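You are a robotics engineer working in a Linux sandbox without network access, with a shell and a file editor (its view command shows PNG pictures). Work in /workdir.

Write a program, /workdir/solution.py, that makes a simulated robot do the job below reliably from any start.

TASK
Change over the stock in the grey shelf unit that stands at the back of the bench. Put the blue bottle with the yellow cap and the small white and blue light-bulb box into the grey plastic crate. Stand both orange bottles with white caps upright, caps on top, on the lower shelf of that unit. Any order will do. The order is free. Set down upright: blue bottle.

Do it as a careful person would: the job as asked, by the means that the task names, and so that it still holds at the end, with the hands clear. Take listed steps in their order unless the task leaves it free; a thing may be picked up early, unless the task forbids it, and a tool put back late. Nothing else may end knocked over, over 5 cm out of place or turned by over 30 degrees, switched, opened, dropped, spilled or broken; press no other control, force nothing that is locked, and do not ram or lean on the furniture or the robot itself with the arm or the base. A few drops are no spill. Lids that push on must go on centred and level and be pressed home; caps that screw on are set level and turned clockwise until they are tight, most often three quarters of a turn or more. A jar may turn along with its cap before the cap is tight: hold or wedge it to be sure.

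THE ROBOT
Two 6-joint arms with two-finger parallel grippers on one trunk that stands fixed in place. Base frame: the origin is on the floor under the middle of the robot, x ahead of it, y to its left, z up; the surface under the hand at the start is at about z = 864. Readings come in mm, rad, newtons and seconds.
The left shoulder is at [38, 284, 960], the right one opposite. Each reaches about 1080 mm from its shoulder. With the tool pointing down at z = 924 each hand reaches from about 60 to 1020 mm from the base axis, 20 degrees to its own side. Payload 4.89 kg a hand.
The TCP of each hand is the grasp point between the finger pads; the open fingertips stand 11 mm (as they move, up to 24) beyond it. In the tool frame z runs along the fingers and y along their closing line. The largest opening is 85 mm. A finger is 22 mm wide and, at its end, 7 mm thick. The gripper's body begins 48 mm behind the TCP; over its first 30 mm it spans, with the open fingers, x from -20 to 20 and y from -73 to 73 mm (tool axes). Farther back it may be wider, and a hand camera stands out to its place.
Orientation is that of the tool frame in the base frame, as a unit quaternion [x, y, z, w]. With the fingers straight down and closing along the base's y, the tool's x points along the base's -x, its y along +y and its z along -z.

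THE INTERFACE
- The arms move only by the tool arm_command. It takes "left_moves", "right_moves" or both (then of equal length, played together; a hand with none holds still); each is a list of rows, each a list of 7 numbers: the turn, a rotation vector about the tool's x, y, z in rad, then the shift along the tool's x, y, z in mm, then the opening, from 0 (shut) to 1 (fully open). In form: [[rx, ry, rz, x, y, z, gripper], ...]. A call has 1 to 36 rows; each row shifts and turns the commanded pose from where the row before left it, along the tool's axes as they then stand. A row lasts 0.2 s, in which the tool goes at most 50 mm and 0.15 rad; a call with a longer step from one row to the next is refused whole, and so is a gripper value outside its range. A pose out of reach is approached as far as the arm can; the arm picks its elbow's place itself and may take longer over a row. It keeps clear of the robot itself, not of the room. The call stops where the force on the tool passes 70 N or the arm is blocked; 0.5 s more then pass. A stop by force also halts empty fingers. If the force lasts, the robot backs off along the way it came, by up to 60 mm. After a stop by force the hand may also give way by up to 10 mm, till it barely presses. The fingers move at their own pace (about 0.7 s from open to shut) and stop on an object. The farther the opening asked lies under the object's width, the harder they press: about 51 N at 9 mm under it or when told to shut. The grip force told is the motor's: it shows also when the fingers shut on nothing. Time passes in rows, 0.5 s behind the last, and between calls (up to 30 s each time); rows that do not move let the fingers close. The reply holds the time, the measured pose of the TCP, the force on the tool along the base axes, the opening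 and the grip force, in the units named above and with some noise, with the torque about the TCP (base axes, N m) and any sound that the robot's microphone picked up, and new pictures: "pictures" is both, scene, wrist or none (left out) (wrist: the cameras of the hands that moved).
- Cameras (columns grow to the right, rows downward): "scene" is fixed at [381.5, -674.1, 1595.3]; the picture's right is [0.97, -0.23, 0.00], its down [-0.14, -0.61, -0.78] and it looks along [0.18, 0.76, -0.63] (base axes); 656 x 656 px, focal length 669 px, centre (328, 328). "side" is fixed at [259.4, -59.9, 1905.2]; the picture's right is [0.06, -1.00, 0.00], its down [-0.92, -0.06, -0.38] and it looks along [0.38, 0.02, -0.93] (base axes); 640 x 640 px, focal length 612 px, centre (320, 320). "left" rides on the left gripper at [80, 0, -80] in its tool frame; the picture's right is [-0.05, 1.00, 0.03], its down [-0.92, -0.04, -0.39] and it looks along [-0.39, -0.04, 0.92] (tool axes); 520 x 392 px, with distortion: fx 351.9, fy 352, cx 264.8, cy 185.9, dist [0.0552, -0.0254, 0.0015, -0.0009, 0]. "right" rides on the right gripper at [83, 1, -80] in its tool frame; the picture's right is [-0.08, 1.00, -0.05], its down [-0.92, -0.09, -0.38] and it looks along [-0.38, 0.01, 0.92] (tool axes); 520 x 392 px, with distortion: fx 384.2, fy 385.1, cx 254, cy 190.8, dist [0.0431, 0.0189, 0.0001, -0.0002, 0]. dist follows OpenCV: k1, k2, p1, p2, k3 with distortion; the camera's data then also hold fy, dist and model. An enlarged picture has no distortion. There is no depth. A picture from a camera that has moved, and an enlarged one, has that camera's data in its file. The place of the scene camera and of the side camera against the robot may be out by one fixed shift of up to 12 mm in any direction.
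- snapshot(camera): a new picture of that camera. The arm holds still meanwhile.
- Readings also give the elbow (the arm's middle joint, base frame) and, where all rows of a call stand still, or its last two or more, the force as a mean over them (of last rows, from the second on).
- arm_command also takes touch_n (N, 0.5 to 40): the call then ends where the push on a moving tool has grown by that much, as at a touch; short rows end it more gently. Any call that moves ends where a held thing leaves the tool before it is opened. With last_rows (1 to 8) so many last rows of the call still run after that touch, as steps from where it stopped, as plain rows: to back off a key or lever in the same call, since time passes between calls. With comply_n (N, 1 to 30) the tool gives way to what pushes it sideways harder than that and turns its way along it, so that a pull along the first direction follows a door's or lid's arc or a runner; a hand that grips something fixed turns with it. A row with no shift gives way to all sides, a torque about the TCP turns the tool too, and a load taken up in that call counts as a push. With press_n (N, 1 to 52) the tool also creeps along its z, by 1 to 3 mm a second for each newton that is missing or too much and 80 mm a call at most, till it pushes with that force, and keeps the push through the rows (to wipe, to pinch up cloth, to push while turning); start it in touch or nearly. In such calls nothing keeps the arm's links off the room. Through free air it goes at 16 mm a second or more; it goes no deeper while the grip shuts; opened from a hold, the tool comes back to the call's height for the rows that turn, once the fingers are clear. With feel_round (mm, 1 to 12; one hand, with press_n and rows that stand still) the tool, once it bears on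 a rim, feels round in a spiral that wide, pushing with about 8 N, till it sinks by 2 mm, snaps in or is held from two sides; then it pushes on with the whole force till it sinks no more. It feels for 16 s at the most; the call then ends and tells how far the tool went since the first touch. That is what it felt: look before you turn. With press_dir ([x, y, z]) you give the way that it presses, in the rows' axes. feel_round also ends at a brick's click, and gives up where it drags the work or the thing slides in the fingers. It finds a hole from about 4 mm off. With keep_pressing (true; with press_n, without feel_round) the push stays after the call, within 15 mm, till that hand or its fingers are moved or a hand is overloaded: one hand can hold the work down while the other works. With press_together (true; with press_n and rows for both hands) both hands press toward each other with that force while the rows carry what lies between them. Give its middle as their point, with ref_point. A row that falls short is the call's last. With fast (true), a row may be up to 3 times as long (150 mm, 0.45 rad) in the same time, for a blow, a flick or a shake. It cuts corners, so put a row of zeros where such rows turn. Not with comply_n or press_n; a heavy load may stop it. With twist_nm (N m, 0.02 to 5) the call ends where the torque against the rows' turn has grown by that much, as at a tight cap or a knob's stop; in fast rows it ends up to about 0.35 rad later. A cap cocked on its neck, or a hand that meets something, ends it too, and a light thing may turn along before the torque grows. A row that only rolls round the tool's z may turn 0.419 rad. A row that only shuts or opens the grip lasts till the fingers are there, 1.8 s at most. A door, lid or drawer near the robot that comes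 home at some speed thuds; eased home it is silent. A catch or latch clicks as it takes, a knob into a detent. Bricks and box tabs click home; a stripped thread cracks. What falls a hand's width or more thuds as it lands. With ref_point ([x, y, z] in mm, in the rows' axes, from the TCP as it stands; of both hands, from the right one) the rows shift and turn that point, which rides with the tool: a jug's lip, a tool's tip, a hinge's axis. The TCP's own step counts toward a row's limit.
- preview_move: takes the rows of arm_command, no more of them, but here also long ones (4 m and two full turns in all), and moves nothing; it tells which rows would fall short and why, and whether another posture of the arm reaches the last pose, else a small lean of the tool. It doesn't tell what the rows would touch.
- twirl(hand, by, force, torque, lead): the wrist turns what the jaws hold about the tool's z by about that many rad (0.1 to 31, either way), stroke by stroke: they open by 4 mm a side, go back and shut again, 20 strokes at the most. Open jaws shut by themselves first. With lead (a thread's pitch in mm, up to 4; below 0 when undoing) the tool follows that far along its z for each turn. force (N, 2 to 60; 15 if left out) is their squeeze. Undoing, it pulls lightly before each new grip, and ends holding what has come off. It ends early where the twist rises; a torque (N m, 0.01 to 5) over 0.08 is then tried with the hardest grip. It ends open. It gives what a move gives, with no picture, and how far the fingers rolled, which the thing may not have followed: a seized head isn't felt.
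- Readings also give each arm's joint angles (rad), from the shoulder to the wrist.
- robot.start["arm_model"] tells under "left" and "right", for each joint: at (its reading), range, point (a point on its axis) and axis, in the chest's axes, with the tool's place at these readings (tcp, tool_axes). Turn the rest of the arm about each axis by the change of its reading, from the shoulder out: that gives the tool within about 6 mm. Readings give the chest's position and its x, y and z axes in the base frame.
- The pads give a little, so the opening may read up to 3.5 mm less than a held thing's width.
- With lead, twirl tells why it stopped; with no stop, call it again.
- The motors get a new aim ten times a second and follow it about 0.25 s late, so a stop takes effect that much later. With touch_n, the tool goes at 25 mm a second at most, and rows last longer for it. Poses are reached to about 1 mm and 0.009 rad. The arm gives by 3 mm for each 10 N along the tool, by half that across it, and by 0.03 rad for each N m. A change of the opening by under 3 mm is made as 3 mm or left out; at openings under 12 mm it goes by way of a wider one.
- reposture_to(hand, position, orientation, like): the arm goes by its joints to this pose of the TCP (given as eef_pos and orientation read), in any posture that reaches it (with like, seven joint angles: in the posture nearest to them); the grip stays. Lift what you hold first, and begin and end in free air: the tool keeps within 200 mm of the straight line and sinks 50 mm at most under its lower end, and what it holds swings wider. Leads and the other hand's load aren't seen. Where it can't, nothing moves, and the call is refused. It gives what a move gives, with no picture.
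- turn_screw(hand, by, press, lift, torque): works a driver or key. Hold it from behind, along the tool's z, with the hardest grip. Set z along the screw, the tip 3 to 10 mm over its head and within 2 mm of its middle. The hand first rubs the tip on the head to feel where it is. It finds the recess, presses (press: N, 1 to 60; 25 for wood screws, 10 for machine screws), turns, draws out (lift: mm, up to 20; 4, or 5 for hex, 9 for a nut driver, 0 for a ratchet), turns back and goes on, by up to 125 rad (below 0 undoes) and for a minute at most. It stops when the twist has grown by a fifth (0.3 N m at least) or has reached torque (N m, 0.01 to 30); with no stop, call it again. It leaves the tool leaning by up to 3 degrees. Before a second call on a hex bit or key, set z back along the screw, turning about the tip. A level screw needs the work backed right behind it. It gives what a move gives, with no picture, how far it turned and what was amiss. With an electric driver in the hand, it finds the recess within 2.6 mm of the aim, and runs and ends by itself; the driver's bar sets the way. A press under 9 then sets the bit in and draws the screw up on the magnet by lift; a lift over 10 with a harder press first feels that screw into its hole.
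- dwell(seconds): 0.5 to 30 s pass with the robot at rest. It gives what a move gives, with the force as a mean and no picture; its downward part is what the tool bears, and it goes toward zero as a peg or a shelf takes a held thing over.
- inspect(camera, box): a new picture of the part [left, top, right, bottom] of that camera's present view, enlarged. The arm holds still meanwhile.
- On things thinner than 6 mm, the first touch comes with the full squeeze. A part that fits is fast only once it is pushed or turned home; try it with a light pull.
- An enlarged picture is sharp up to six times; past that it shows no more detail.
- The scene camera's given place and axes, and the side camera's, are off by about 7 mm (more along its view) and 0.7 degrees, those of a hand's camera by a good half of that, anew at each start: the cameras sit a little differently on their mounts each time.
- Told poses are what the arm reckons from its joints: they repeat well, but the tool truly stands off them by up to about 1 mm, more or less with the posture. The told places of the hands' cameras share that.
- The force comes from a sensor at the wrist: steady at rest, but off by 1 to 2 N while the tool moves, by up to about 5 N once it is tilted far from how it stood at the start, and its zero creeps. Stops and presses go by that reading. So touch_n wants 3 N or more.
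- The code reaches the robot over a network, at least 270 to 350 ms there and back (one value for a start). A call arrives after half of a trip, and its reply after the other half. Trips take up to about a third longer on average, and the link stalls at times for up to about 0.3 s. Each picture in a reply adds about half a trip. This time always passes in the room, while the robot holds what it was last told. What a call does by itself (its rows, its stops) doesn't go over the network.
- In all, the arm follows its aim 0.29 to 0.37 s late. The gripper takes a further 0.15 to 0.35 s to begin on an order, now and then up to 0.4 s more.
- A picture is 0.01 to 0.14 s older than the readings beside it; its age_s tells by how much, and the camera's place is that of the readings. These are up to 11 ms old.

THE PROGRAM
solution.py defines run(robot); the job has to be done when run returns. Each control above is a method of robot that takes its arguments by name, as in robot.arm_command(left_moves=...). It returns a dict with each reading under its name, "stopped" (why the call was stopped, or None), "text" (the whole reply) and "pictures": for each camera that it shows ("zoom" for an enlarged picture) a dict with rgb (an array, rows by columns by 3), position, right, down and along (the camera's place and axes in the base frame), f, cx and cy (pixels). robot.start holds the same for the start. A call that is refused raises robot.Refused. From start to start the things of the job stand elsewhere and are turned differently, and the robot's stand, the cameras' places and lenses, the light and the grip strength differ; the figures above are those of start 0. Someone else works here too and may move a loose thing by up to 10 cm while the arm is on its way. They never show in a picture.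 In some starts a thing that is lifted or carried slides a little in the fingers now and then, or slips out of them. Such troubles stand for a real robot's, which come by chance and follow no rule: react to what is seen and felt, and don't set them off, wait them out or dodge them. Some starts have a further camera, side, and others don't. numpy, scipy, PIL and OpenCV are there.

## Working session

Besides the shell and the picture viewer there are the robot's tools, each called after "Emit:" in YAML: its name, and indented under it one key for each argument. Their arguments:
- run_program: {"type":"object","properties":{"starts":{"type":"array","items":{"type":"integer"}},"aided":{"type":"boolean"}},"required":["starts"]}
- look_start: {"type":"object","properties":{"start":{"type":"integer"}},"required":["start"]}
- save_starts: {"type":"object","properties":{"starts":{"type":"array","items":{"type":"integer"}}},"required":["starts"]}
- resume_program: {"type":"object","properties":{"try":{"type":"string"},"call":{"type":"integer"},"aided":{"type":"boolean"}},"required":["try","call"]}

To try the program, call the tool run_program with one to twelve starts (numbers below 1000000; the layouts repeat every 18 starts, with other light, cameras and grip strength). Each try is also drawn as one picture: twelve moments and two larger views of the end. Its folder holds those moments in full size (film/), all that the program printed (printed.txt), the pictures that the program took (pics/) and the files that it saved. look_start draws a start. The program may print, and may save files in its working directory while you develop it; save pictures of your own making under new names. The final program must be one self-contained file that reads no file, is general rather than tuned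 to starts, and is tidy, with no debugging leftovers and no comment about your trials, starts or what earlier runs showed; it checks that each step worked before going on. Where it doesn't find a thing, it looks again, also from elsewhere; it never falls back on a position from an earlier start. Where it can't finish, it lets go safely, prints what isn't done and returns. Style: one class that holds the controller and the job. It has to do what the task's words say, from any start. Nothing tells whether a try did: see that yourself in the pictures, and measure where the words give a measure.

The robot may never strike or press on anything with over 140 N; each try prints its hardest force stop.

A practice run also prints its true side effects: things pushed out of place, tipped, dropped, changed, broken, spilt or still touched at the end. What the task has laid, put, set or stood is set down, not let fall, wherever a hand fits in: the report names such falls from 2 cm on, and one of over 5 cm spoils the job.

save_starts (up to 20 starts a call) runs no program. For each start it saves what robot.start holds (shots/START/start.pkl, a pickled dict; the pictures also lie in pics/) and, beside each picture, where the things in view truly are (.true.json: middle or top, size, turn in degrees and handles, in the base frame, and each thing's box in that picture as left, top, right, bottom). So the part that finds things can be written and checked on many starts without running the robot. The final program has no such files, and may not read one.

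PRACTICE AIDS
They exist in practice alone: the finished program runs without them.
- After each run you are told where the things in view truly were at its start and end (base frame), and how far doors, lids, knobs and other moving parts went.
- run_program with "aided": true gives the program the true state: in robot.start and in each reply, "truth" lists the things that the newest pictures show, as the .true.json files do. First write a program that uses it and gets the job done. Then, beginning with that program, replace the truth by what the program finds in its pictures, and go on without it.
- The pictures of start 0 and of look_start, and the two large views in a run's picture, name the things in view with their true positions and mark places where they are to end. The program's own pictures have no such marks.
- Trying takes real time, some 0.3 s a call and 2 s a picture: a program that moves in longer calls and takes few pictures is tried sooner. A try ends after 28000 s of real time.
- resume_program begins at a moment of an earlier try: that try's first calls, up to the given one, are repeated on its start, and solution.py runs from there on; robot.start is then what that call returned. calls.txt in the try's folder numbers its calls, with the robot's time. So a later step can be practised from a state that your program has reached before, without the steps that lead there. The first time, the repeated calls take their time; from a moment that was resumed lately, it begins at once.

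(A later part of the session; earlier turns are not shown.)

```bash
cd /workdir && cat src/c_robot.py src/d_class.py
```

```text
# ---- Shape of the robot ----

TRUNK = [[(-200, -560, 700), (190, 560, 800)], [(-120, -30, 800), (-60, 30, 1450)],
         [(-190, -110, 1420), (10, 110, 1700)],
         [(-15, 345, 800), (135, 495, 1030)], [(-15, -495, 800), (135, -345, 1030)]]
CAMERA_CASE = [[(-30, -30, -60), (30, 30, 10)]]
# The ranges of the six joints, less where the arm is stretched or the wrist is flat or folded back.
JOINT_RANGES = np.array([(-2.8, 2.8), (-1.0, 1.8), (.3, 2.7), (-1.0, 4.6), (.25, 2.52), (-3.0, 3.0)])
LINK_RADII = (65, 62, 65, 48, 50, 50)
# Balls along the arm: link, share of its length, radius.
ARM_BALLS = np.array([(link, share, LINK_RADII[link])
                      for link, *span in ((1, .5, 1, 4), (2, .5, .9, 2), (3, .1, .9, 9), (4, -.1, 1, 4),
                                          (5, -.2, .7, 3))
                      for share in np.linspace(*span)])


def tool_pose(states):
    heading, pitch = states[..., 3], states[..., 4:]
    along = level(heading) * np.cos(pitch) - UP * np.sin(pitch)
    closing = level(heading + np.pi / 2)
    return pose_from_axes(np.cross(closing, along), closing, along, states[..., :3])


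def arm_at(hand, states):
    """The arm's corners from shoulder to wrist, its joint angles, and their room to spare as a length."""
    side = 1 if hand == "right" else -1
    x, y, z, tcp = np.moveaxis(tool_pose(states)[..., :3, :], -1, 0)
    shoulder = np.array([60, -420 * side, 960])
    wrist = tcp - 242 * z - shoulder
    reach = np.maximum(norm(wrist[..., :2]), 135)
    swing = heading_of(wrist) - np.arcsin(side * 134 / reach)
    ahead, inward = level(swing), level(swing + side * np.pi / 2)
    lean = np.arctan2(-dot(z, ahead), -z[..., 2])
    last_link = ahead * np.cos(lean)[..., None] - UP * np.sin(lean)[..., None]
    knuckle = wrist - 100 * last_link
    out, high = dot(knuckle, ahead), knuckle[..., 2]
    upper, fore = 425, 392
    bend = np.arccos(np.clip((out ** 2 + high ** 2 - upper ** 2 - fore ** 2) / (2 * upper * fore), -1, 1))
    lift = np.arctan2(out, high) - np.arctan2(fore * np.sin(bend), upper + fore * np.cos(bend))
    elbow = upper * (ahead * np.sin(lift)[..., None] + UP * np.cos(lift)[..., None])
    joints = np.stack([swing, lift, bend, lift + bend - lean, np.arccos(np.clip(dot(z, inward), -1, 1)),
                       np.arctan2(dot(last_link, y), -dot(last_link, x))], -1)
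    spare = np.minimum(joints - JOINT_RANGES[:, 0], JOINT_RANGES[:, 1] - joints).min(-1)
    spare = np.min([spare, 3.0 - abs(states[..., 3] - swing), 1.5 - abs(states[..., 4] - 1.2)], 0)
    corners = np.stack([0 * wrist, 138 * inward, elbow + 138 * inward, elbow + 7 * inward,
                        knuckle - 127 * inward, knuckle, wrist], -2)
    return SimpleNamespace(corners=shoulder + corners, joints=joints,
                           spare=np.minimum(200 * spare, reach - 190))


def arm_balls(corners):
    link, share = ARM_BALLS[:, 0].astype(int), ARM_BALLS[:, 1:2]
    return corners[..., link, :] * (1 - share) + corners[..., link + 1, :] * share


def hand_balls(opening, camera):
    """Balls (x, y, z, radius) that cover a gripper and its camera, in the tool frame."""
    jaw = opening / 2
    tip = np.sqrt(57 ** 2 - (jaw - 4.5) ** 2) - 31.5
    quarter = [((7, jaw + 4, tip - 4), (7, jaw + 5, tip - 34), 4.5),
               ((11, jaw + 9, tip - 45), (9, jaw + 25, tip - 52), 9.5),
               ((8, .7 * jaw + 36, tip - 67), (8, 61, tip - 98), 10),
               ((9, .4 * jaw + 8, -60), (9, .4 * jaw + 8, -60), 11),
               ((19, 19, -119), (19, 19, -119), 15)]
    rods = [(flip * start, flip * end, radius)
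            for flip in grid((1, -1), (1, -1), [1]) for start, end, radius in quarter]
    case = placed(camera, -13 * UP)
    rods += [((0, 0, -68), (0, 0, -68), 20), ((0, -30, -88), (0, 30, -88), 21),
             ((0, 0, -140), (0, 0, -180), 43), ((0, 0, -220), (0, 0, -262), 48),
             ((-44, -10, -98), (-44, 10, -98), 15), ((-44, -10, -113), (-44, 10, -113), 15),
             ((-38, 0, -180), (-38, 0, -180), 14), ((42, 0, -122), case, 12), (case, case, 23)]
    return np.array([[*centre, radius] for start, end, radius in rods
                     for centre in along_line(start, end, 2 * radius)])


def unwound(hand, states):
    """The same states with their headings within half a turn of the arm's own."""
    states = np.array(states, float)
    swing = arm_at(hand, states).joints[..., 0]
    states[..., 3] = swing + (states[..., 3] - swing + np.pi) % (2 * np.pi) - np.pi
    return states


def backed(states, distance):
    """The states drawn back along the fingers."""
    states = np.array(states, float)
    states[..., :3] -= distance * tool_pose(states)[..., :3, 2]
    return states


def pitch_for(up):
    """The pitch at which a direction in the tool frame points up."""
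    return np.arctan2(-up[2], -up[0])


def apart(first, second):
    return norm((first - second) * STATE_MM)


def between(start, end, step):
    return along_line(start * STATE_MM, end * STATE_MM, step) / STATE_MM


def camera_pose(picture):
    return pose_from_axes(*(np.array(picture[key], float) for key in ("right", "down", "along", "position")))


def comfort(room):
    """The merit of having so much free room: it falls steeply as the room runs out."""
    return -100 / (np.clip(room, 0, 30) + 2)


class Changeover:
    """The controller of both arms and the job that they do."""

    def __init__(self, robot):
        self.robot = robot
        self.reading = robot.start
        self.random = np.random.default_rng(0)
        self.cameras = robot.start["pictures"]
        self.fixed_cameras = [camera for camera in self.cameras if camera not in HANDS]
        self.lenses = {hand: inverse(self.tool(hand)) @ camera_pose(self.cameras[hand]) for hand in HANDS}
        self.mounts = {camera: np.eye(4) for camera in self.cameras}  # corrections to their told poses
        self.openings = dict.fromkeys(HANDS, FULL_OPENING)
        self.poses = {}  # where each thing was last seen
        self.missing = set(SHAPES)
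        self.surveyed = False
        self.load = None  # the grasp on the thing that is being held

    # ---- Readings and commands ----

    def tool(self, hand):
        return make_pose(self.reading[hand + "_eef_pos"],
                         Rotation.from_quat(self.reading[hand + "_orientation"]).as_rotvec())

    def state(self, hand):
        _, closing, along, place = self.tool(hand)[:3].T
        heading = heading_of(closing) - np.pi / 2
        return unwound(hand, [*place, heading, np.arctan2(-along[2], along @ level(heading))])

    def command(self, hand, steps, **options):
        """Sends rows of turns and shifts, and tells why they were stopped, if they were."""
        rows = [[*map(float, step), float(self.openings[hand] / FULL_OPENING)] for step in steps]
        self.reading = self.robot.arm_command(**{hand + "_moves": rows}, **options)
        if self.load:
            self.poses[self.load.name] = self.tool(self.load.hand) @ self.load.grip
        return self.reading["stopped"]

    def set_jaws(self, hand, opening):
        self.openings[hand] = min(opening, FULL_OPENING)
        self.command(hand, np.zeros((3, 6)))

    def weigh(self, hand, sink=0):
        """The downward force on the tool at rest, after it has sunk by so much."""
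        self.command(hand, [[0, 0, 0, *-sink * self.tool(hand)[2, :3]], *np.zeros((4, 6))])
        return -self.reading.get(hand + "_mean force", self.reading[hand + "_ft_force"])[2]

    def follow(self, hand, path, pace=33, **options):
        """Runs along a path, slowly where there is little room, and tells why it stopped, if it did."""
        pace = np.minimum(np.maximum(self.present_room(hand)(path[1:]).min(1), 5), pace)
        joint_steps = abs(np.diff(arm_at(hand, path).joints, axis=0)).max(1)
        times = np.r_[0, np.cumsum(np.maximum(apart(path[1:], path[:-1]) / pace, joint_steps / .14))]
        ticks = np.linspace(0, times[-1], int(times[-1]) + 2)[1:]
        states = np.column_stack([np.interp(ticks, times, part) for part in path.T])
        for leg in np.array_split(states, len(states) // 30 + 1):
            poses = np.vstack([[self.tool(hand)], tool_pose(leg)])
            moves = inverse(poses[:-1]) @ poses[1:]
            steps = np.c_[turn_of(moves), moves[:, :3, 3]]
            shares = int(norm(steps[0, :3]) / .145) + 1
            steps = np.vstack([steps[0] / shares] * shares + [steps[1:]])
            stopped = self.command(hand, steps, **options)
            if stopped or apart(self.state(hand), leg[-1]) > 12:
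                return stopped or "the arm fell short"
        return None

    def move(self, hand, goal, stop_short=0, **options):
        """Goes to a state by a free way, or to within so much of it along that way."""
        path = self.route(self.present_room(hand), self.state(hand), goal)
        if path is None:
            raise RuntimeError(f"the {hand} hand found no free way")
        to_go = np.cumsum(apart(path[1:], path[:-1])[::-1])
        path = path[:max(2, 1 + np.count_nonzero(to_go >= stop_short))]
        stopped = self.follow(hand, path, 22 if self.load else 33, **options)
        if stopped:
            raise RuntimeError(stopped)

    # ---- Free ways ----

    def solids(self, without=()):
        return [solid for name, pose in self.poses.items() if name not in without
                for solid in solids_of(pose, SHAPES[name].blocks)]

    @staticmethod
    def arm_solids(hand, state, margin=0):
        corners = [*arm_at(hand, state).corners, backed(state, 70)[:3]]
        return [rod_solid(*rod) for rod in zip(corners, corners[1:], np.r_[LINK_RADII, 95] + margin)]

    def obstacles(self, hand, without=()):
        """All that a hand has to keep clear of; a bottle not yet seen may stand anywhere on the bench."""
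        other = HANDS[hand == "left"]
        solids = self.solids(without) + solids_of(np.eye(4), TRUNK)
        solids += self.arm_solids(other, self.state(other), margin=40)
        for camera in self.fixed_cameras:
            solids += solids_of(camera_pose(self.cameras[camera]), CAMERA_CASE)
        if SHELF not in self.poses:
            return solids + solids_of(np.eye(4), UNEXPLORED)
        unseen = [] if self.surveyed else [[(-540, -1300, 0), (0, 330, 240)]]
        return solids + solids_of(self.poses[SHELF], BENCH + KEEP_OUT + unseen)

    def room(self, hand, opening, solids, load=None):
        """A function that tells, for states of a hand, the room left round each part of arm and load.

        A bottle that is held by its cap may swing down at any time, so it needs room to hang plumb too."""
        balls = hand_balls(opening, self.lenses[hand])
        outermost = balls[balls[:, 3] > 10]
        if load:
            carried = SHAPES[load.name].balls.copy()
            carried[:, :3] = placed(load.grip, carried[:, :3])
            balls, outermost = np.vstack([balls, carried]), np.vstack([outermost, carried[::4]])
        radii = np.r_[balls[:, 3], ARM_BALLS[:, 2]]

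        def room_at(states):
            arm, tool = arm_at(hand, states), tool_pose(states)
            centres = np.concatenate([placed(tool, balls[:, :3]), arm_balls(arm.corners)], 1)
            parts = [distance_to(solids, centres) - radii, arm.spare]
            if load and load.hold.axis is None:
                plumb = tool_pose(states * (1, 1, 1, 1, 0) + (0, 0, 0, 0, pitch_for(load.grip[:3, 2])))
                parts.append(distance_to(solids, placed(plumb, carried[:, :3])) - carried[:, 3])
            for link in (1, 3):
                rod = (arm.corners[:, link + 1] - arm.corners[:, link])[:, None]
                offsets = placed(tool, outermost[:, :3]) - arm.corners[:, link, None]
                offsets -= np.clip(dot(offsets, rod) / dot(rod, rod), 0, 1)[..., None] * rod
                parts.append((norm(offsets) - outermost[:, 3]).min(1) - LINK_RADII[link] + 8)
            return np.column_stack(parts)
        return room_at

    def present_room(self, hand):
        load = self.load if self.load and self.load.hand == hand else None
        opening = min(self.reading[hand + "_grip_width"], FULL_OPENING)
        return self.room(hand, opening, self.obstacles(hand, [load.name] if load else []), load)

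    def route(self, room, start, goal):
        """A path of closely spaced states that keeps the widest margin that can be had, or None."""
        ends = np.array([start, goal])
        at_ends = room(ends).min(1) - 1.5
        straight = np.vstack([between(start, goal, 5), goal])
        if apart(start, goal) < 100 and room(straight).min() > min(*at_ends, 20):
            return straight
        for margin, widening in ((30, .2), (20, .08), (13, .04), (7, .01)):
            def clear(states):
                needed = (at_ends + widening * apart(states[:, None], ends)).min(1)
                return room(states).min(1) > np.minimum(needed, margin)

            if clear(straight).all():
                return straight
            path = self.connect(clear, [self.way_out(room, end, margin + 5) for end in ends])
            if path is not None:
                return self.shortened(clear, path)
        return None

    @staticmethod
    def way_out(room, state, wanted):
        """Small steps from a tight place toward more room."""
        nudges = grid(*[(0, 1, -1)] * 5)
        nudges = 5 * unit(nudges[abs(nudges).sum(1) <= 2]) / STATE_MM
        path = [state]
        for _ in range(50):
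            gaps = room(path[-1] + nudges)
            best = np.exp(-gaps / 2.5).sum(1).argmin()
            if best == 0 or gaps[0].min() > wanted:
                break
            path.append(path[-1] + nudges[best])
        return path

    def connect(self, clear, seeds):
        """Grows a random tree from each of two paths until they meet; the path from root to root."""
        trees = [SimpleNamespace(states=seed, parents=list(range(-1, len(seed) - 1))) for seed in seeds]

        def grow(tree, target):
            nearest = int(apart(np.array(tree.states), target).argmin())
            line = between(tree.states[nearest], target, 8)[:60]
            for state in line[:leading(clear(line))][:0:-5][::-1]:
                tree.states.append(state)
                tree.parents.append(nearest)
                nearest = len(tree.states) - 1
            return nearest

        def to_root(tree, node):
            return [] if node < 0 else [tree.states[node]] + to_root(tree, tree.parents[node])

        for attempt in range(300):
            one, other = trees[attempt % 2], trees[1 - attempt % 2]
            around = one.states[self.random.integers(len(one.states))]
            scatter = self.random.choice([40, 100, 200]) * (self.random.normal(size=5) + RISE / 2)
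            tips = [grow(one, around + scatter / STATE_MM)]
            tips.append(grow(other, one.states[tips[0]]))
            if apart(one.states[tips[0]], other.states[tips[1]]) < 1e-3:
                corners = to_root(one, tips[0])[::-1] + to_root(other, tips[1])
                corners = corners[::-1] if attempt % 2 else corners
                return np.vstack([between(a, b, 8) for a, b in zip(corners, corners[1:])])
        return None

    def shortened(self, clear, path):
        """Straightens stretches of a path, in all of its parts or in some."""
        for attempt in range(120):
            first, last = np.sort(self.random.choice(len(path), 2, replace=False))
            straight = np.linspace(path[first], path[last], last - first + 1)
            stretch = (np.where(self.random.random(5) < .4, straight, path[first:last + 1]) if attempt % 2
                       else np.vstack([between(path[first], path[last], 8), path[last]]))
            if clear(stretch).all():
                path = np.vstack([path[:first], stretch, path[last + 1:]])
        return path

    # ---- Where to look from ----

    def middle(self, name):
        return placed(self.poses[name], SHAPES[name].middle)

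    def work_area(self):
        """Points that should stay in sight: the things, or at first what the fixed cameras point at."""
        if SHELF in self.poses:
            return np.vstack([placed(self.poses[SHELF], grid((-450, -50), (-250, 0, 250), [120])),
                              *map(self.middle, self.poses)])
        poses = np.array([camera_pose(self.cameras[camera]) for camera in self.fixed_cameras])
        aims = poses[:, :3, 3] + poses[:, :3, 2] * (1000 - poses[:, 2:3, 3]) / poses[:, 2:3, 2]
        centre = np.clip(aims.mean(0), (500, -900, 0), (900, 900, 1000))
        return centre + grid((-200, 200), (-250, 0, 250), (-100, 200))

    def stand_aside(self, hand):
        """Parks a hand facing the work, where it hides least of it from the fixed cameras."""
        side = 1 if hand == "left" else -1
        bearing, distance, height = grid(np.array([20, 50, 80]) * DEG * side, (400, 500), (1230, 1400)).T
        places = (60, 420 * side, 0) + level(bearing) * distance[:, None] + UP * height[:, None]
        work = self.work_area()
        states = unwound(hand, np.c_[places, heading_of(work.mean(0) - places), 0 * height + 55 * DEG])
        eyes = np.repeat([self.cameras[camera]["position"] for camera in self.fixed_cameras], len(work), 0)
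        rays = np.tile(work, (len(self.fixed_cameras), 1)) - eyes
        merits = comfort(self.present_room(hand)(states).min(1))
        for number, state in enumerate(states):
            arm = self.arm_solids(hand, state)
            merits[number] += min(distance_to(arm, work).min(), 600) / 150
            merits[number] -= 10 * np.mean(first_hit(arm, eyes, rays) < 1)
        ways = apart(states, self.state(hand))
        for best in np.argsort(ways / 600 - merits)[:3]:
            if ways[best] < 80 or self.attempt(self.move, hand, states[best]):
                return

    def viewpoint(self, hand, target, heading, pitch, distance):
        """A free state from which the hand's camera sees a point, as near as may be to the view asked for."""
        views = grid(heading + np.arange(-90, 91, 15) * DEG, np.arange(30, 106, 15) * DEG,
                     distance + np.arange(-50, 451, 100))
        states = np.c_[np.zeros((len(views), 3)), views[:, :2]]
        eyes = tool_pose(states) @ self.lenses[hand]
        rays = views[:, 2:] * turned(eyes, np.array([0, -.1, 1]))
        states[:, :3] = target - rays - eyes[:, :3, 3]
        states = unwound(hand, states)
        cost = norm((views - (heading, pitch, distance)) * (1, 2, .004))
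        cost += 3 * (first_hit(solids_of(self.poses[SHELF], SHAPES[SHELF].blocks), target - rays, rays) < 1)
        cost[self.present_room(hand)(states).min(1) < 33] = np.inf
        return states[cost.argmin()] if np.isfinite(cost.min()) else None
```

```bash
cd /workdir && cat src/e_vision.py src/g_tail.py
```

```text
    # ---- Pictures ----

    def look(self, cameras):
        """New views from some cameras, free of distortion."""
        boxes = {camera: [0, 0, *self.cameras[camera]["rgb"].shape[1::-1]] for camera in cameras}
        return [self.make_view(camera, self.robot.inspect(camera=camera, box=box)["pictures"]["zoom"])
                for camera, box in boxes.items()]

    def make_view(self, camera, picture):
        """A picture with its camera's data, its match with each colour, and the depth of the robot in it."""
        rgb = cv2.GaussianBlur(np.float32(picture["rgb"]), (0, 0), .8)
        view = SimpleNamespace(camera=camera, told=inverse(camera_pose(picture)), focal=float(picture["f"]),
                               centre=np.float32([picture["cx"], picture["cy"]]) - .5, rgb=rgb,
                               matches=colour_matches(rgb), distances=edge_distances(rgb),
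                               robot=np.full(rgb.shape[:2], np.inf, np.float32))
        balls = []
        for hand in HANDS:
            gripper = hand_balls(min(self.reading[hand + "_grip_width"], FULL_OPENING), self.lenses[hand])
            arm = arm_balls(arm_at(hand, self.state(hand)).corners)
            balls += zip(placed(self.into(view) @ self.tool(hand), gripper[:, :3]), gripper[:, 3])
            balls += zip(placed(self.into(view), arm), ARM_BALLS[:, 2])
        all_round = unit(grid(*[np.arange(-2, 3)] * 3))
        for centre, radius in sorted(balls, key=lambda ball: -ball[0][2]):
            points = centre + all_round * (radius + 2.5 + centre[2] / 100)
            points = points[points[:, 2] > 15]
            if len(points) > 2:
                cv2.fillConvexPoly(view.robot, cv2.convexHull(np.int32(self.pixels(view, points))), centre[2])
        return view

    def into(self, view):
        """The way from the base frame into a view's camera."""
        return self.mounts[view.camera] @ view.told

    @staticmethod
    def pixels(view, points):
        return view.centre + view.focal * points[..., :2] / np.maximum(points[..., 2:], 1)

    def lookup(self, view, points):
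        """The row and column at which points show, and whether they are in the picture and clear of the robot."""
        column, row = np.moveaxis(np.int32(self.pixels(view, points) + .5), -1, 0)
        height, width = view.robot.shape
        inside = (column > 1) & (column < width - 2) & (row > 1) & (row < height - 2) & (points[..., 2] > 15)
        spots = row.clip(0, height - 1), column.clip(0, width - 1)
        return spots, inside & (view.robot[spots] > points[..., 2])

    def depths(self, view, solids, pixels):
        """How far along a camera's axis the nearest solid lies at each of some pixels."""
        camera = inverse(self.into(view))
        rays = np.c_[(pixels - view.centre) / view.focal, np.ones(len(pixels))]
        return first_hit(solids, camera[:3, 3], turned(camera, rays))

    @staticmethod
    def contour(rows, poses):
        """The outline points of a shape at poses in a camera's frame: pose number, point, normal and colour."""
        eyes = -np.einsum("nji,nj->ni", poses[:, :3, :3], poses[:, :3, 3])
        one = eyes @ rows[:, 6:9].T - dot(rows[:, 0:3], rows[:, 6:9])
        other = eyes @ rows[:, 9:12].T - dot(rows[:, 3:6], rows[:, 9:12])
        on = np.nonzero((one * other < 0) & (one * rows[:, 13] >= 0))
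        poses, rows, share = poses[on[0]], rows[on[1]], (one[on] / (one[on] - other[on]))[:, None]
        points = dot(poses[:, :3, :3], (rows[:, 0:3] + share * (rows[:, 3:6] - rows[:, 0:3]))[:, None])
        normals = dot(poses[:, :2, :3], (rows[:, 6:9] + share * (rows[:, 9:12] - rows[:, 6:9]))[:, None])
        return on[0], points + poses[:, :3, 3], unit(normals), np.int32(rows[:, 12])

    # ---- Fitting shapes to pictures ----

    def edges(self, name, pose, view, reach):
        """The points of a thing's outline, each with its offset to the picture's edge within reach."""
        _, points, normals, colours = self.contour(SHAPES[name].outline, self.into(view) @ pose[None])
        shown = self.lookup(view, points)[1]
        if shown.any():
            hiding = self.solids([name]) + solids_of(pose, SHAPES[name].blocks if name in (SHELF, CRATE) else [])
            shown &= self.depths(view, hiding, self.pixels(view, points)) > points[:, 2] - 14
        if shown.sum() < 5:
            return None
        points, normals, colours = points[shown], normals[shown], colours[shown]
        scale = view.focal / np.median(points[:, 2])
        span = int(np.clip(reach * scale, 3, 45))
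        steps = np.arange(-span - 2, span + 3)
        spots = self.pixels(view, points)[:, None] + steps[:, None] * normals[:, None]
        sideways = (normals[:, ::-1] * [1, -1])[:, None]
        strips = sum(cv2.remap(view.rgb, np.float32(spots + shift * sideways), None, cv2.INTER_LINEAR,
                               borderMode=cv2.BORDER_REPLICATE) for shift in (-2, 0, 2)) / 3
        fall = -np.gradient(dot(strips, CONTRAST[colours, None]), axis=1)
        fall = np.maximum(fall, -fall * REVERSED[colours, None])
        before, here, after = fall[:, :-2], fall[:, 1:-1], fall[:, 2:]
        peaks = here / (here + 4) * ((here >= before) & (here > after) & (here > .8))
        offsets = steps[1:-1] + np.clip((after - before) / (2 * (2 * here - before - after) + 1e-6), -.5, .5)

        # The points first vote for one shift of the whole outline; each then takes its edge near that.
        soft = np.max([maximum_filter1d(peaks, 2 * k + 1, axis=1) * np.exp(-(k / (1 + span / 6)) ** 2)
                       for k in range(2 + span // 3)], 0)
        shifts = grid(*[np.linspace(-span, span, 21)] * 2)
        shifts = shifts[norm(shifts) <= span]
        each = np.arange(len(points))
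        votes = soft[each, np.rint(shifts @ normals.T).astype(int) + span + 1].mean(1)
        shift = shifts[np.argmax(votes * (1 - .15 * (norm(shifts) / span) ** 2))]
        weights = peaks * np.exp(-((offsets - (normals @ shift)[:, None]) / (1.5 + span / 3)) ** 2)
        best = each, weights.argmax(1)
        return SimpleNamespace(points=points, normals=normals, offsets=offsets[best], weights=weights[best],
                               noise=.6 * np.hypot(1, scale))

    def holding(self, name):
        return self.load is not None and self.load.name == name

    def freedom(self, name, poses):
        """For poses of a thing, the frame in which it can move, and how freely it turns and shifts on each axis."""
        if self.holding(name):
            return self.tool(self.load.hand), np.array([.03, .06, .02, 2, .7, 2])
        askew = abs(poses[..., 2, :3]).max(-1, keepdims=True) < np.cos(2 * DEG)
        spreads = np.where(askew, [.03, .03, 4, 3, 3, 3], [.0005, .0005, 4, 3, 3, .3 if self.surveyed else 2])
        spreads[..., 2] /= norm(turned(poses, SHAPES[name].corners - SHAPES[name].middle)[..., :2]).max(-1)
        return make_pose(placed(poses, SHAPES[name].middle)), spreads

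    def fit(self, poses, views, reaches, cameras=()):
        """The poses of things, moved until outlines and edges agree; some cameras may move on their mounts too."""
        names = list(poses)
        pivots, spreads = map(list, zip(*map(self.freedom, names, poses.values())))
        play = [np.repeat((.007, 5) if camera in HANDS else (.013, 12), 3) for camera in cameras]
        spreads = np.array(spreads + play)
        shared = np.zeros_like(spreads)
        if cameras:  # all things stand on one bench, so they rise and sink together
            spreads[:len(names), 5], shared[:len(names), 5] = .3, 10
        stiffness = inverse(np.diag(spreads.ravel() ** 2) + np.outer(shared, shared))
        total = np.ravel([np.r_[turn_of(pose), pose[:3, 3]]
                          for pose in [np.eye(4)] * len(names) + [self.mounts[camera] for camera in cameras]])
        for reach in reaches:
            equations = [np.zeros((1, len(total) + 2))]
            for (number, name), view in product(enumerate(names), views):
                found = self.edges(name, poses[name], view, reach)
                if found is None:
                    continue
                points, back = found.points, inverse(self.into(view) @ pivots[number])
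                pull = np.c_[found.normals, -dot(found.normals, points[:, :2]) / points[:, 2]]
                pull *= view.focal / points[:, 2:] / found.noise
                slopes = np.zeros((len(points), len(spreads), 6))
                slopes[:, number] = np.c_[np.cross(placed(back, points), turned(back, pull)), turned(back, pull)]
                if view.camera in cameras:
                    slopes[:, len(names) + cameras.index(view.camera)] = np.c_[np.cross(points, pull), pull]
                equations.append(np.c_[found.weights * min(1, 30 / len(points)), found.offsets / found.noise,
                                       slopes.reshape(len(points), -1)])
            equations = np.vstack(equations)
            weights, offsets, slopes = equations[:, 0], equations[:, 1], equations[:, 2:]
            trust = weights
            for tolerance in (6, 3, 2, 1.5, 1.5):
                step = np.linalg.solve(slopes.T * trust @ slopes + stiffness,
                                       slopes.T @ (trust * offsets) - stiffness @ total)
                trust = weights / (1 + ((offsets - slopes @ step) / tolerance) ** 2) ** 2
            total += step
            moves = make_pose(step.reshape(-1, 6)[:, 3:], step.reshape(-1, 6)[:, :3])
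            for name, pivot, move in zip(names, pivots, moves):
                poses[name] = pivot @ move @ inverse(pivot) @ poses[name]
            for camera, move in zip(cameras, moves[len(names):]):
                self.mounts[camera] = move @ self.mounts[camera]
        return poses

    # ---- Finding things ----

    def judge(self, name, views):
        """A function that tells, for poses of a thing, how much the views speak for each and how much they show.

        A full view counts one, but less if racks or equipment may be in its way. Outlines may be
        off by a slack; a share of the shape is quicker to rate."""
        shape, others = SHAPES[name], self.solids([name])
        clutter = [] if name == SHELF else solids_of(self.poses[SHELF], KEEP_OUT)
        screens = []
        for view in views:
            rows, columns = (np.arange(0, size, 4) + 1.5 for size in view.robot.shape)
            depths = self.depths(view, others, grid(rows, columns)[:, ::-1]).reshape(len(rows), -1)
            screens.append(np.float32(depths + 10).repeat(4, 0).repeat(4, 1))

        def rate(poses, slack, detail=1000):
            surface = shape.surface[:detail]
            totals = np.zeros((2, len(poses)))
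            for view, screen in zip(views, screens):
                eye = inverse(self.into(view))[:3, 3]
                weights = np.where(first_hit(clutter, eye, placed(poses, shape.middle) - eye) < 1, .3, 1)
                local = np.float32(self.into(view) @ poses)
                points = placed(local, surface[:, :3])
                areas = np.maximum(-dot(turned(local, surface[:, 3:6]), points), 0) / dot(points, points) ** 1.5
                spots, free = self.lookup(view, points)
                areas *= (free & (screen[spots] > points[..., 2])) / (areas.sum(1, keepdims=True) + 1e-12)
                matches = np.maximum(view.matches[(*spots, np.int32(surface[:, 6]))], np.float32(-4 / slack))
                totals += weights * [dot(areas, matches), areas.sum(1)]

                number, points, normals, _ = self.contour(shape.outline[:2 * detail], local)
                spots, free = self.lookup(view, points)
                lengths = (free & (screen[spots] > points[:, 2])) / np.bincount(number)[number]
                leeway = slack + abs(points[:, 2]) * (.003 if self.surveyed else .012)
                ways = np.int32(heading_of(normals) * 8 / np.pi + [[8.5], [12.5]]) % 8
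                misses = view.distances[(ways, *spots)] * points[:, 2] / view.focal / leeway
                along, across = np.clip(1.15 - misses, 0, 1)
                scores = along - across - .1
                if name == BULB:  # it has no telling colour, but is brighter than what is round it
                    out = leeway[:, None] * np.pad(normals, ((0, 0), (0, 1)))
                    inner, outer = (view.rgb[self.lookup(view, points + way)[0]].min(1) + 20 for way in (-out, out))
                    scores += np.clip(2 * np.log(inner / outer) - .2, -.5, .4)
                totals += weights * [np.bincount(number, lengths * part, len(poses)) for part in (scores, 1)]
            if self.holding(name):  # it may turn between the pads, but seldom slides
                pads = placed(inverse(self.poses[name]) @ self.tool(self.load.hand), PAD_MIDDLE * UP)
                totals[0] -= norm(placed(poses - self.poses[name], pads)) / 70
            elif name not in (SHELF, CRATE):
                totals[0] -= 2 * totals[1] * (distance_to(others, placed(poses, shape.spine)).min(1) < 3)
            return totals / 2
        return rate

    def guesses(self, name):
        """Ever wider sets of poses that a thing may have, each with the slack that its spacing calls for."""
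        if name == SHELF:
            if name in self.poses:
                shifts = np.arange(-45, 46, 15)
                yield self.poses[name] @ level_pose(grid(shifts, shifts, shifts / 2, shifts / 600)), 7
            distance, bearing, turn = grid(np.arange(650, 1450, 35), np.arange(-80, 81, 2), np.arange(-36, 37, 6)).T
            yield level_pose(np.c_[level(bearing * DEG) * distance[:, None] + 860 * UP, (bearing + turn) * DEG]), 30
        elif self.holding(name):
            slides = np.arange(-60, 61, 12)
            moves = grid([0], np.arange(-100, 101, 5) * DEG, [0], slides, [0], slides)
            yield self.tool(self.load.hand) @ make_pose(moves[:, 3:], moves[:, :3]) @ self.load.grip, 8
        else:
            tilts = (0, 90) if name in STOCK else (0,)
            if name in self.poses:
                near = self.middle(name) + grid(*[np.arange(-135, 136, 15)] * 2, [0])
                yield self.resting(name, near, tilts), 10
                if name in self.missing and name in STOCK:
                    yield self.resting(name, near, (25, 45, 65, 115)), 10
            if name in (GEL, BULB):
                shelf = grid(np.arange(-60, 61, 15), np.arange(-285, 286, 15), [0])
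                yield self.resting(name, placed(self.poses[SHELF], shelf), tilts), 10
            bench = grid(np.arange(-650, 60, 25), np.arange(-725, 330, 25), [0])
            yield self.resting(name, placed(self.poses[SHELF], bench), tilts), 16

    def settled(self, name, poses):
        """Poses of a thing, each brought to rest on the bench, the lower shelf or the crate."""
        shape, bench = SHAPES[name], self.poses[SHELF]
        starts = placed(poses, shape.middle) * (1, 1, 0) + (bench[2, 3] + 300) * UP
        falls = np.minimum(first_hit(self.solids([name, BATTERIES, *STOCK]), starts, 0 * starts - UP), 300)
        rises = starts[:, 2] - falls - placed(poses, shape.corners)[..., 2].min(1)
        return make_pose(rises[:, None] * UP) @ poses

    def resting(self, name, points, tilts):
        """The poses of a thing that rests at some points, turned any way."""
        yaws, tilts = grid(np.arange(19) * 360 / 19, tilts).T[..., None] * DEG
        turns = make_pose(turn=yaws * UP) @ make_pose(turn=tilts * (1, 0, 0)) @ make_pose(-SHAPES[name].middle)
        return self.settled(name, (make_pose(points)[:, None] @ turns).reshape(-1, 4, 4))

    def search(self, name, rate, poses, slack):
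        """The best pose near any of many, which are thinned out and then shaken ever more finely."""
        for detail, tries, keep, fineness in SEARCH_ROUNDS:
            poses = np.repeat(poses, tries, 0)
            pivots, spreads = self.freedom(name, poses)
            shakes = self.random.normal(size=(len(poses), 6)) * spreads * slack * fineness / 6
            shakes[::tries] = 0
            poses = pivots @ make_pose(shakes[:, 3:], shakes[:, :3]) @ inverse(pivots) @ poses
            scores = np.concatenate([rate(batch, slack * fineness, detail)[0]
                                     for batch in np.array_split(poses, len(poses) // 1000 + 1)]).reshape(-1, tries)
            order = np.argsort(-scores.max(1))
            poses = poses[order * tries + scores.argmax(1)[order]]
            cells = np.c_[placed(poses, SHAPES[name].spine[::2]).reshape(-1, 6) // (1.5 * slack),
                          heading_of(poses[:, :3, 0]) % np.pi // (np.pi / 4)]
            poses = poses[np.sort(np.unique(cells, axis=0, return_index=True)[1])[:keep]]
        return poses[0]

    def locate(self, name, views, trust=1):
        """Refits a thing where it was. Unless it fits well there, it is sought farther and farther away.

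        The greater the trust in the old pose, the more clearly another one has to be better."""
        rate = self.judge(name, views)
        faint = not self.surveyed or name == SHELF or (name == BULB and self.holding(name))
        fair = .11 if faint else .24  # the quality that counts as a find

        def finding(pose, reaches=(12, 8, 5, 3)):
            pose = self.fit({name: pose}, views, reaches if self.surveyed else ())[name]
            evidence, shown = rate(pose[None], 3 if self.surveyed else 8)[:, 0]
            return SimpleNamespace(pose=pose, evidence=evidence, shown=shown, quality=evidence / (shown + .05))

        best = SimpleNamespace(evidence=.2, quality=0)
        if name not in self.missing:
            best = finding(self.poses[name], ())
            if best.shown < .25:
                return
            refitted = finding(best.pose)
            if refitted.evidence > best.evidence + .04 * trust:
                best = refitted
        if best.quality < fair * (2.5 - 1.2 * trust):
            for poses, slack in self.guesses(name):
                other = finding(self.search(name, rate, poses, slack))
                if (other.quality > max(best.quality + .2 * trust, fair)
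                        and other.evidence > max(best.evidence, .2 * trust) + .2 * trust):
                    best = other
                if best.quality > fair * (1 - trust / 2):
                    break
        if best.quality > fair / 3:
            self.poses[name] = best.pose
            self.missing.discard(name)
        elif not self.holding(name):
            self.missing.add(name)

    def observe(self, views):
        """Brings the poses of all loose things up to date, and with them how the load sits in the hand."""
        for name in sorted([*STOCK, BATTERIES, CRATE], key=self.holding, reverse=True):
            self.locate(name, views, trust=(.5 if name == BULB else .1) if self.holding(name) else 1)
        if self.load:
            self.load.grip = inverse(self.tool(self.load.hand)) @ self.poses[self.load.name]

    def calibrate(self, views):
        """Finds everything and how the cameras sit, in turns, as the one sharpens the other."""
        for last in (False, False, True):
            self.surveyed = last
            for name in SHAPES:
                self.locate(name, views, trust=0)
            found = {name: self.settled(name, self.poses[name][None])[0]
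                     for name in SHAPES if name not in self.missing}
            reaches = (7, 5, 4, 3) if last else (25, 20, 14, 10, 7, 5)
            self.poses.update(self.fit(found, views, reaches, list(self.cameras)))

def run(robot):
    Changeover(robot).run()
```

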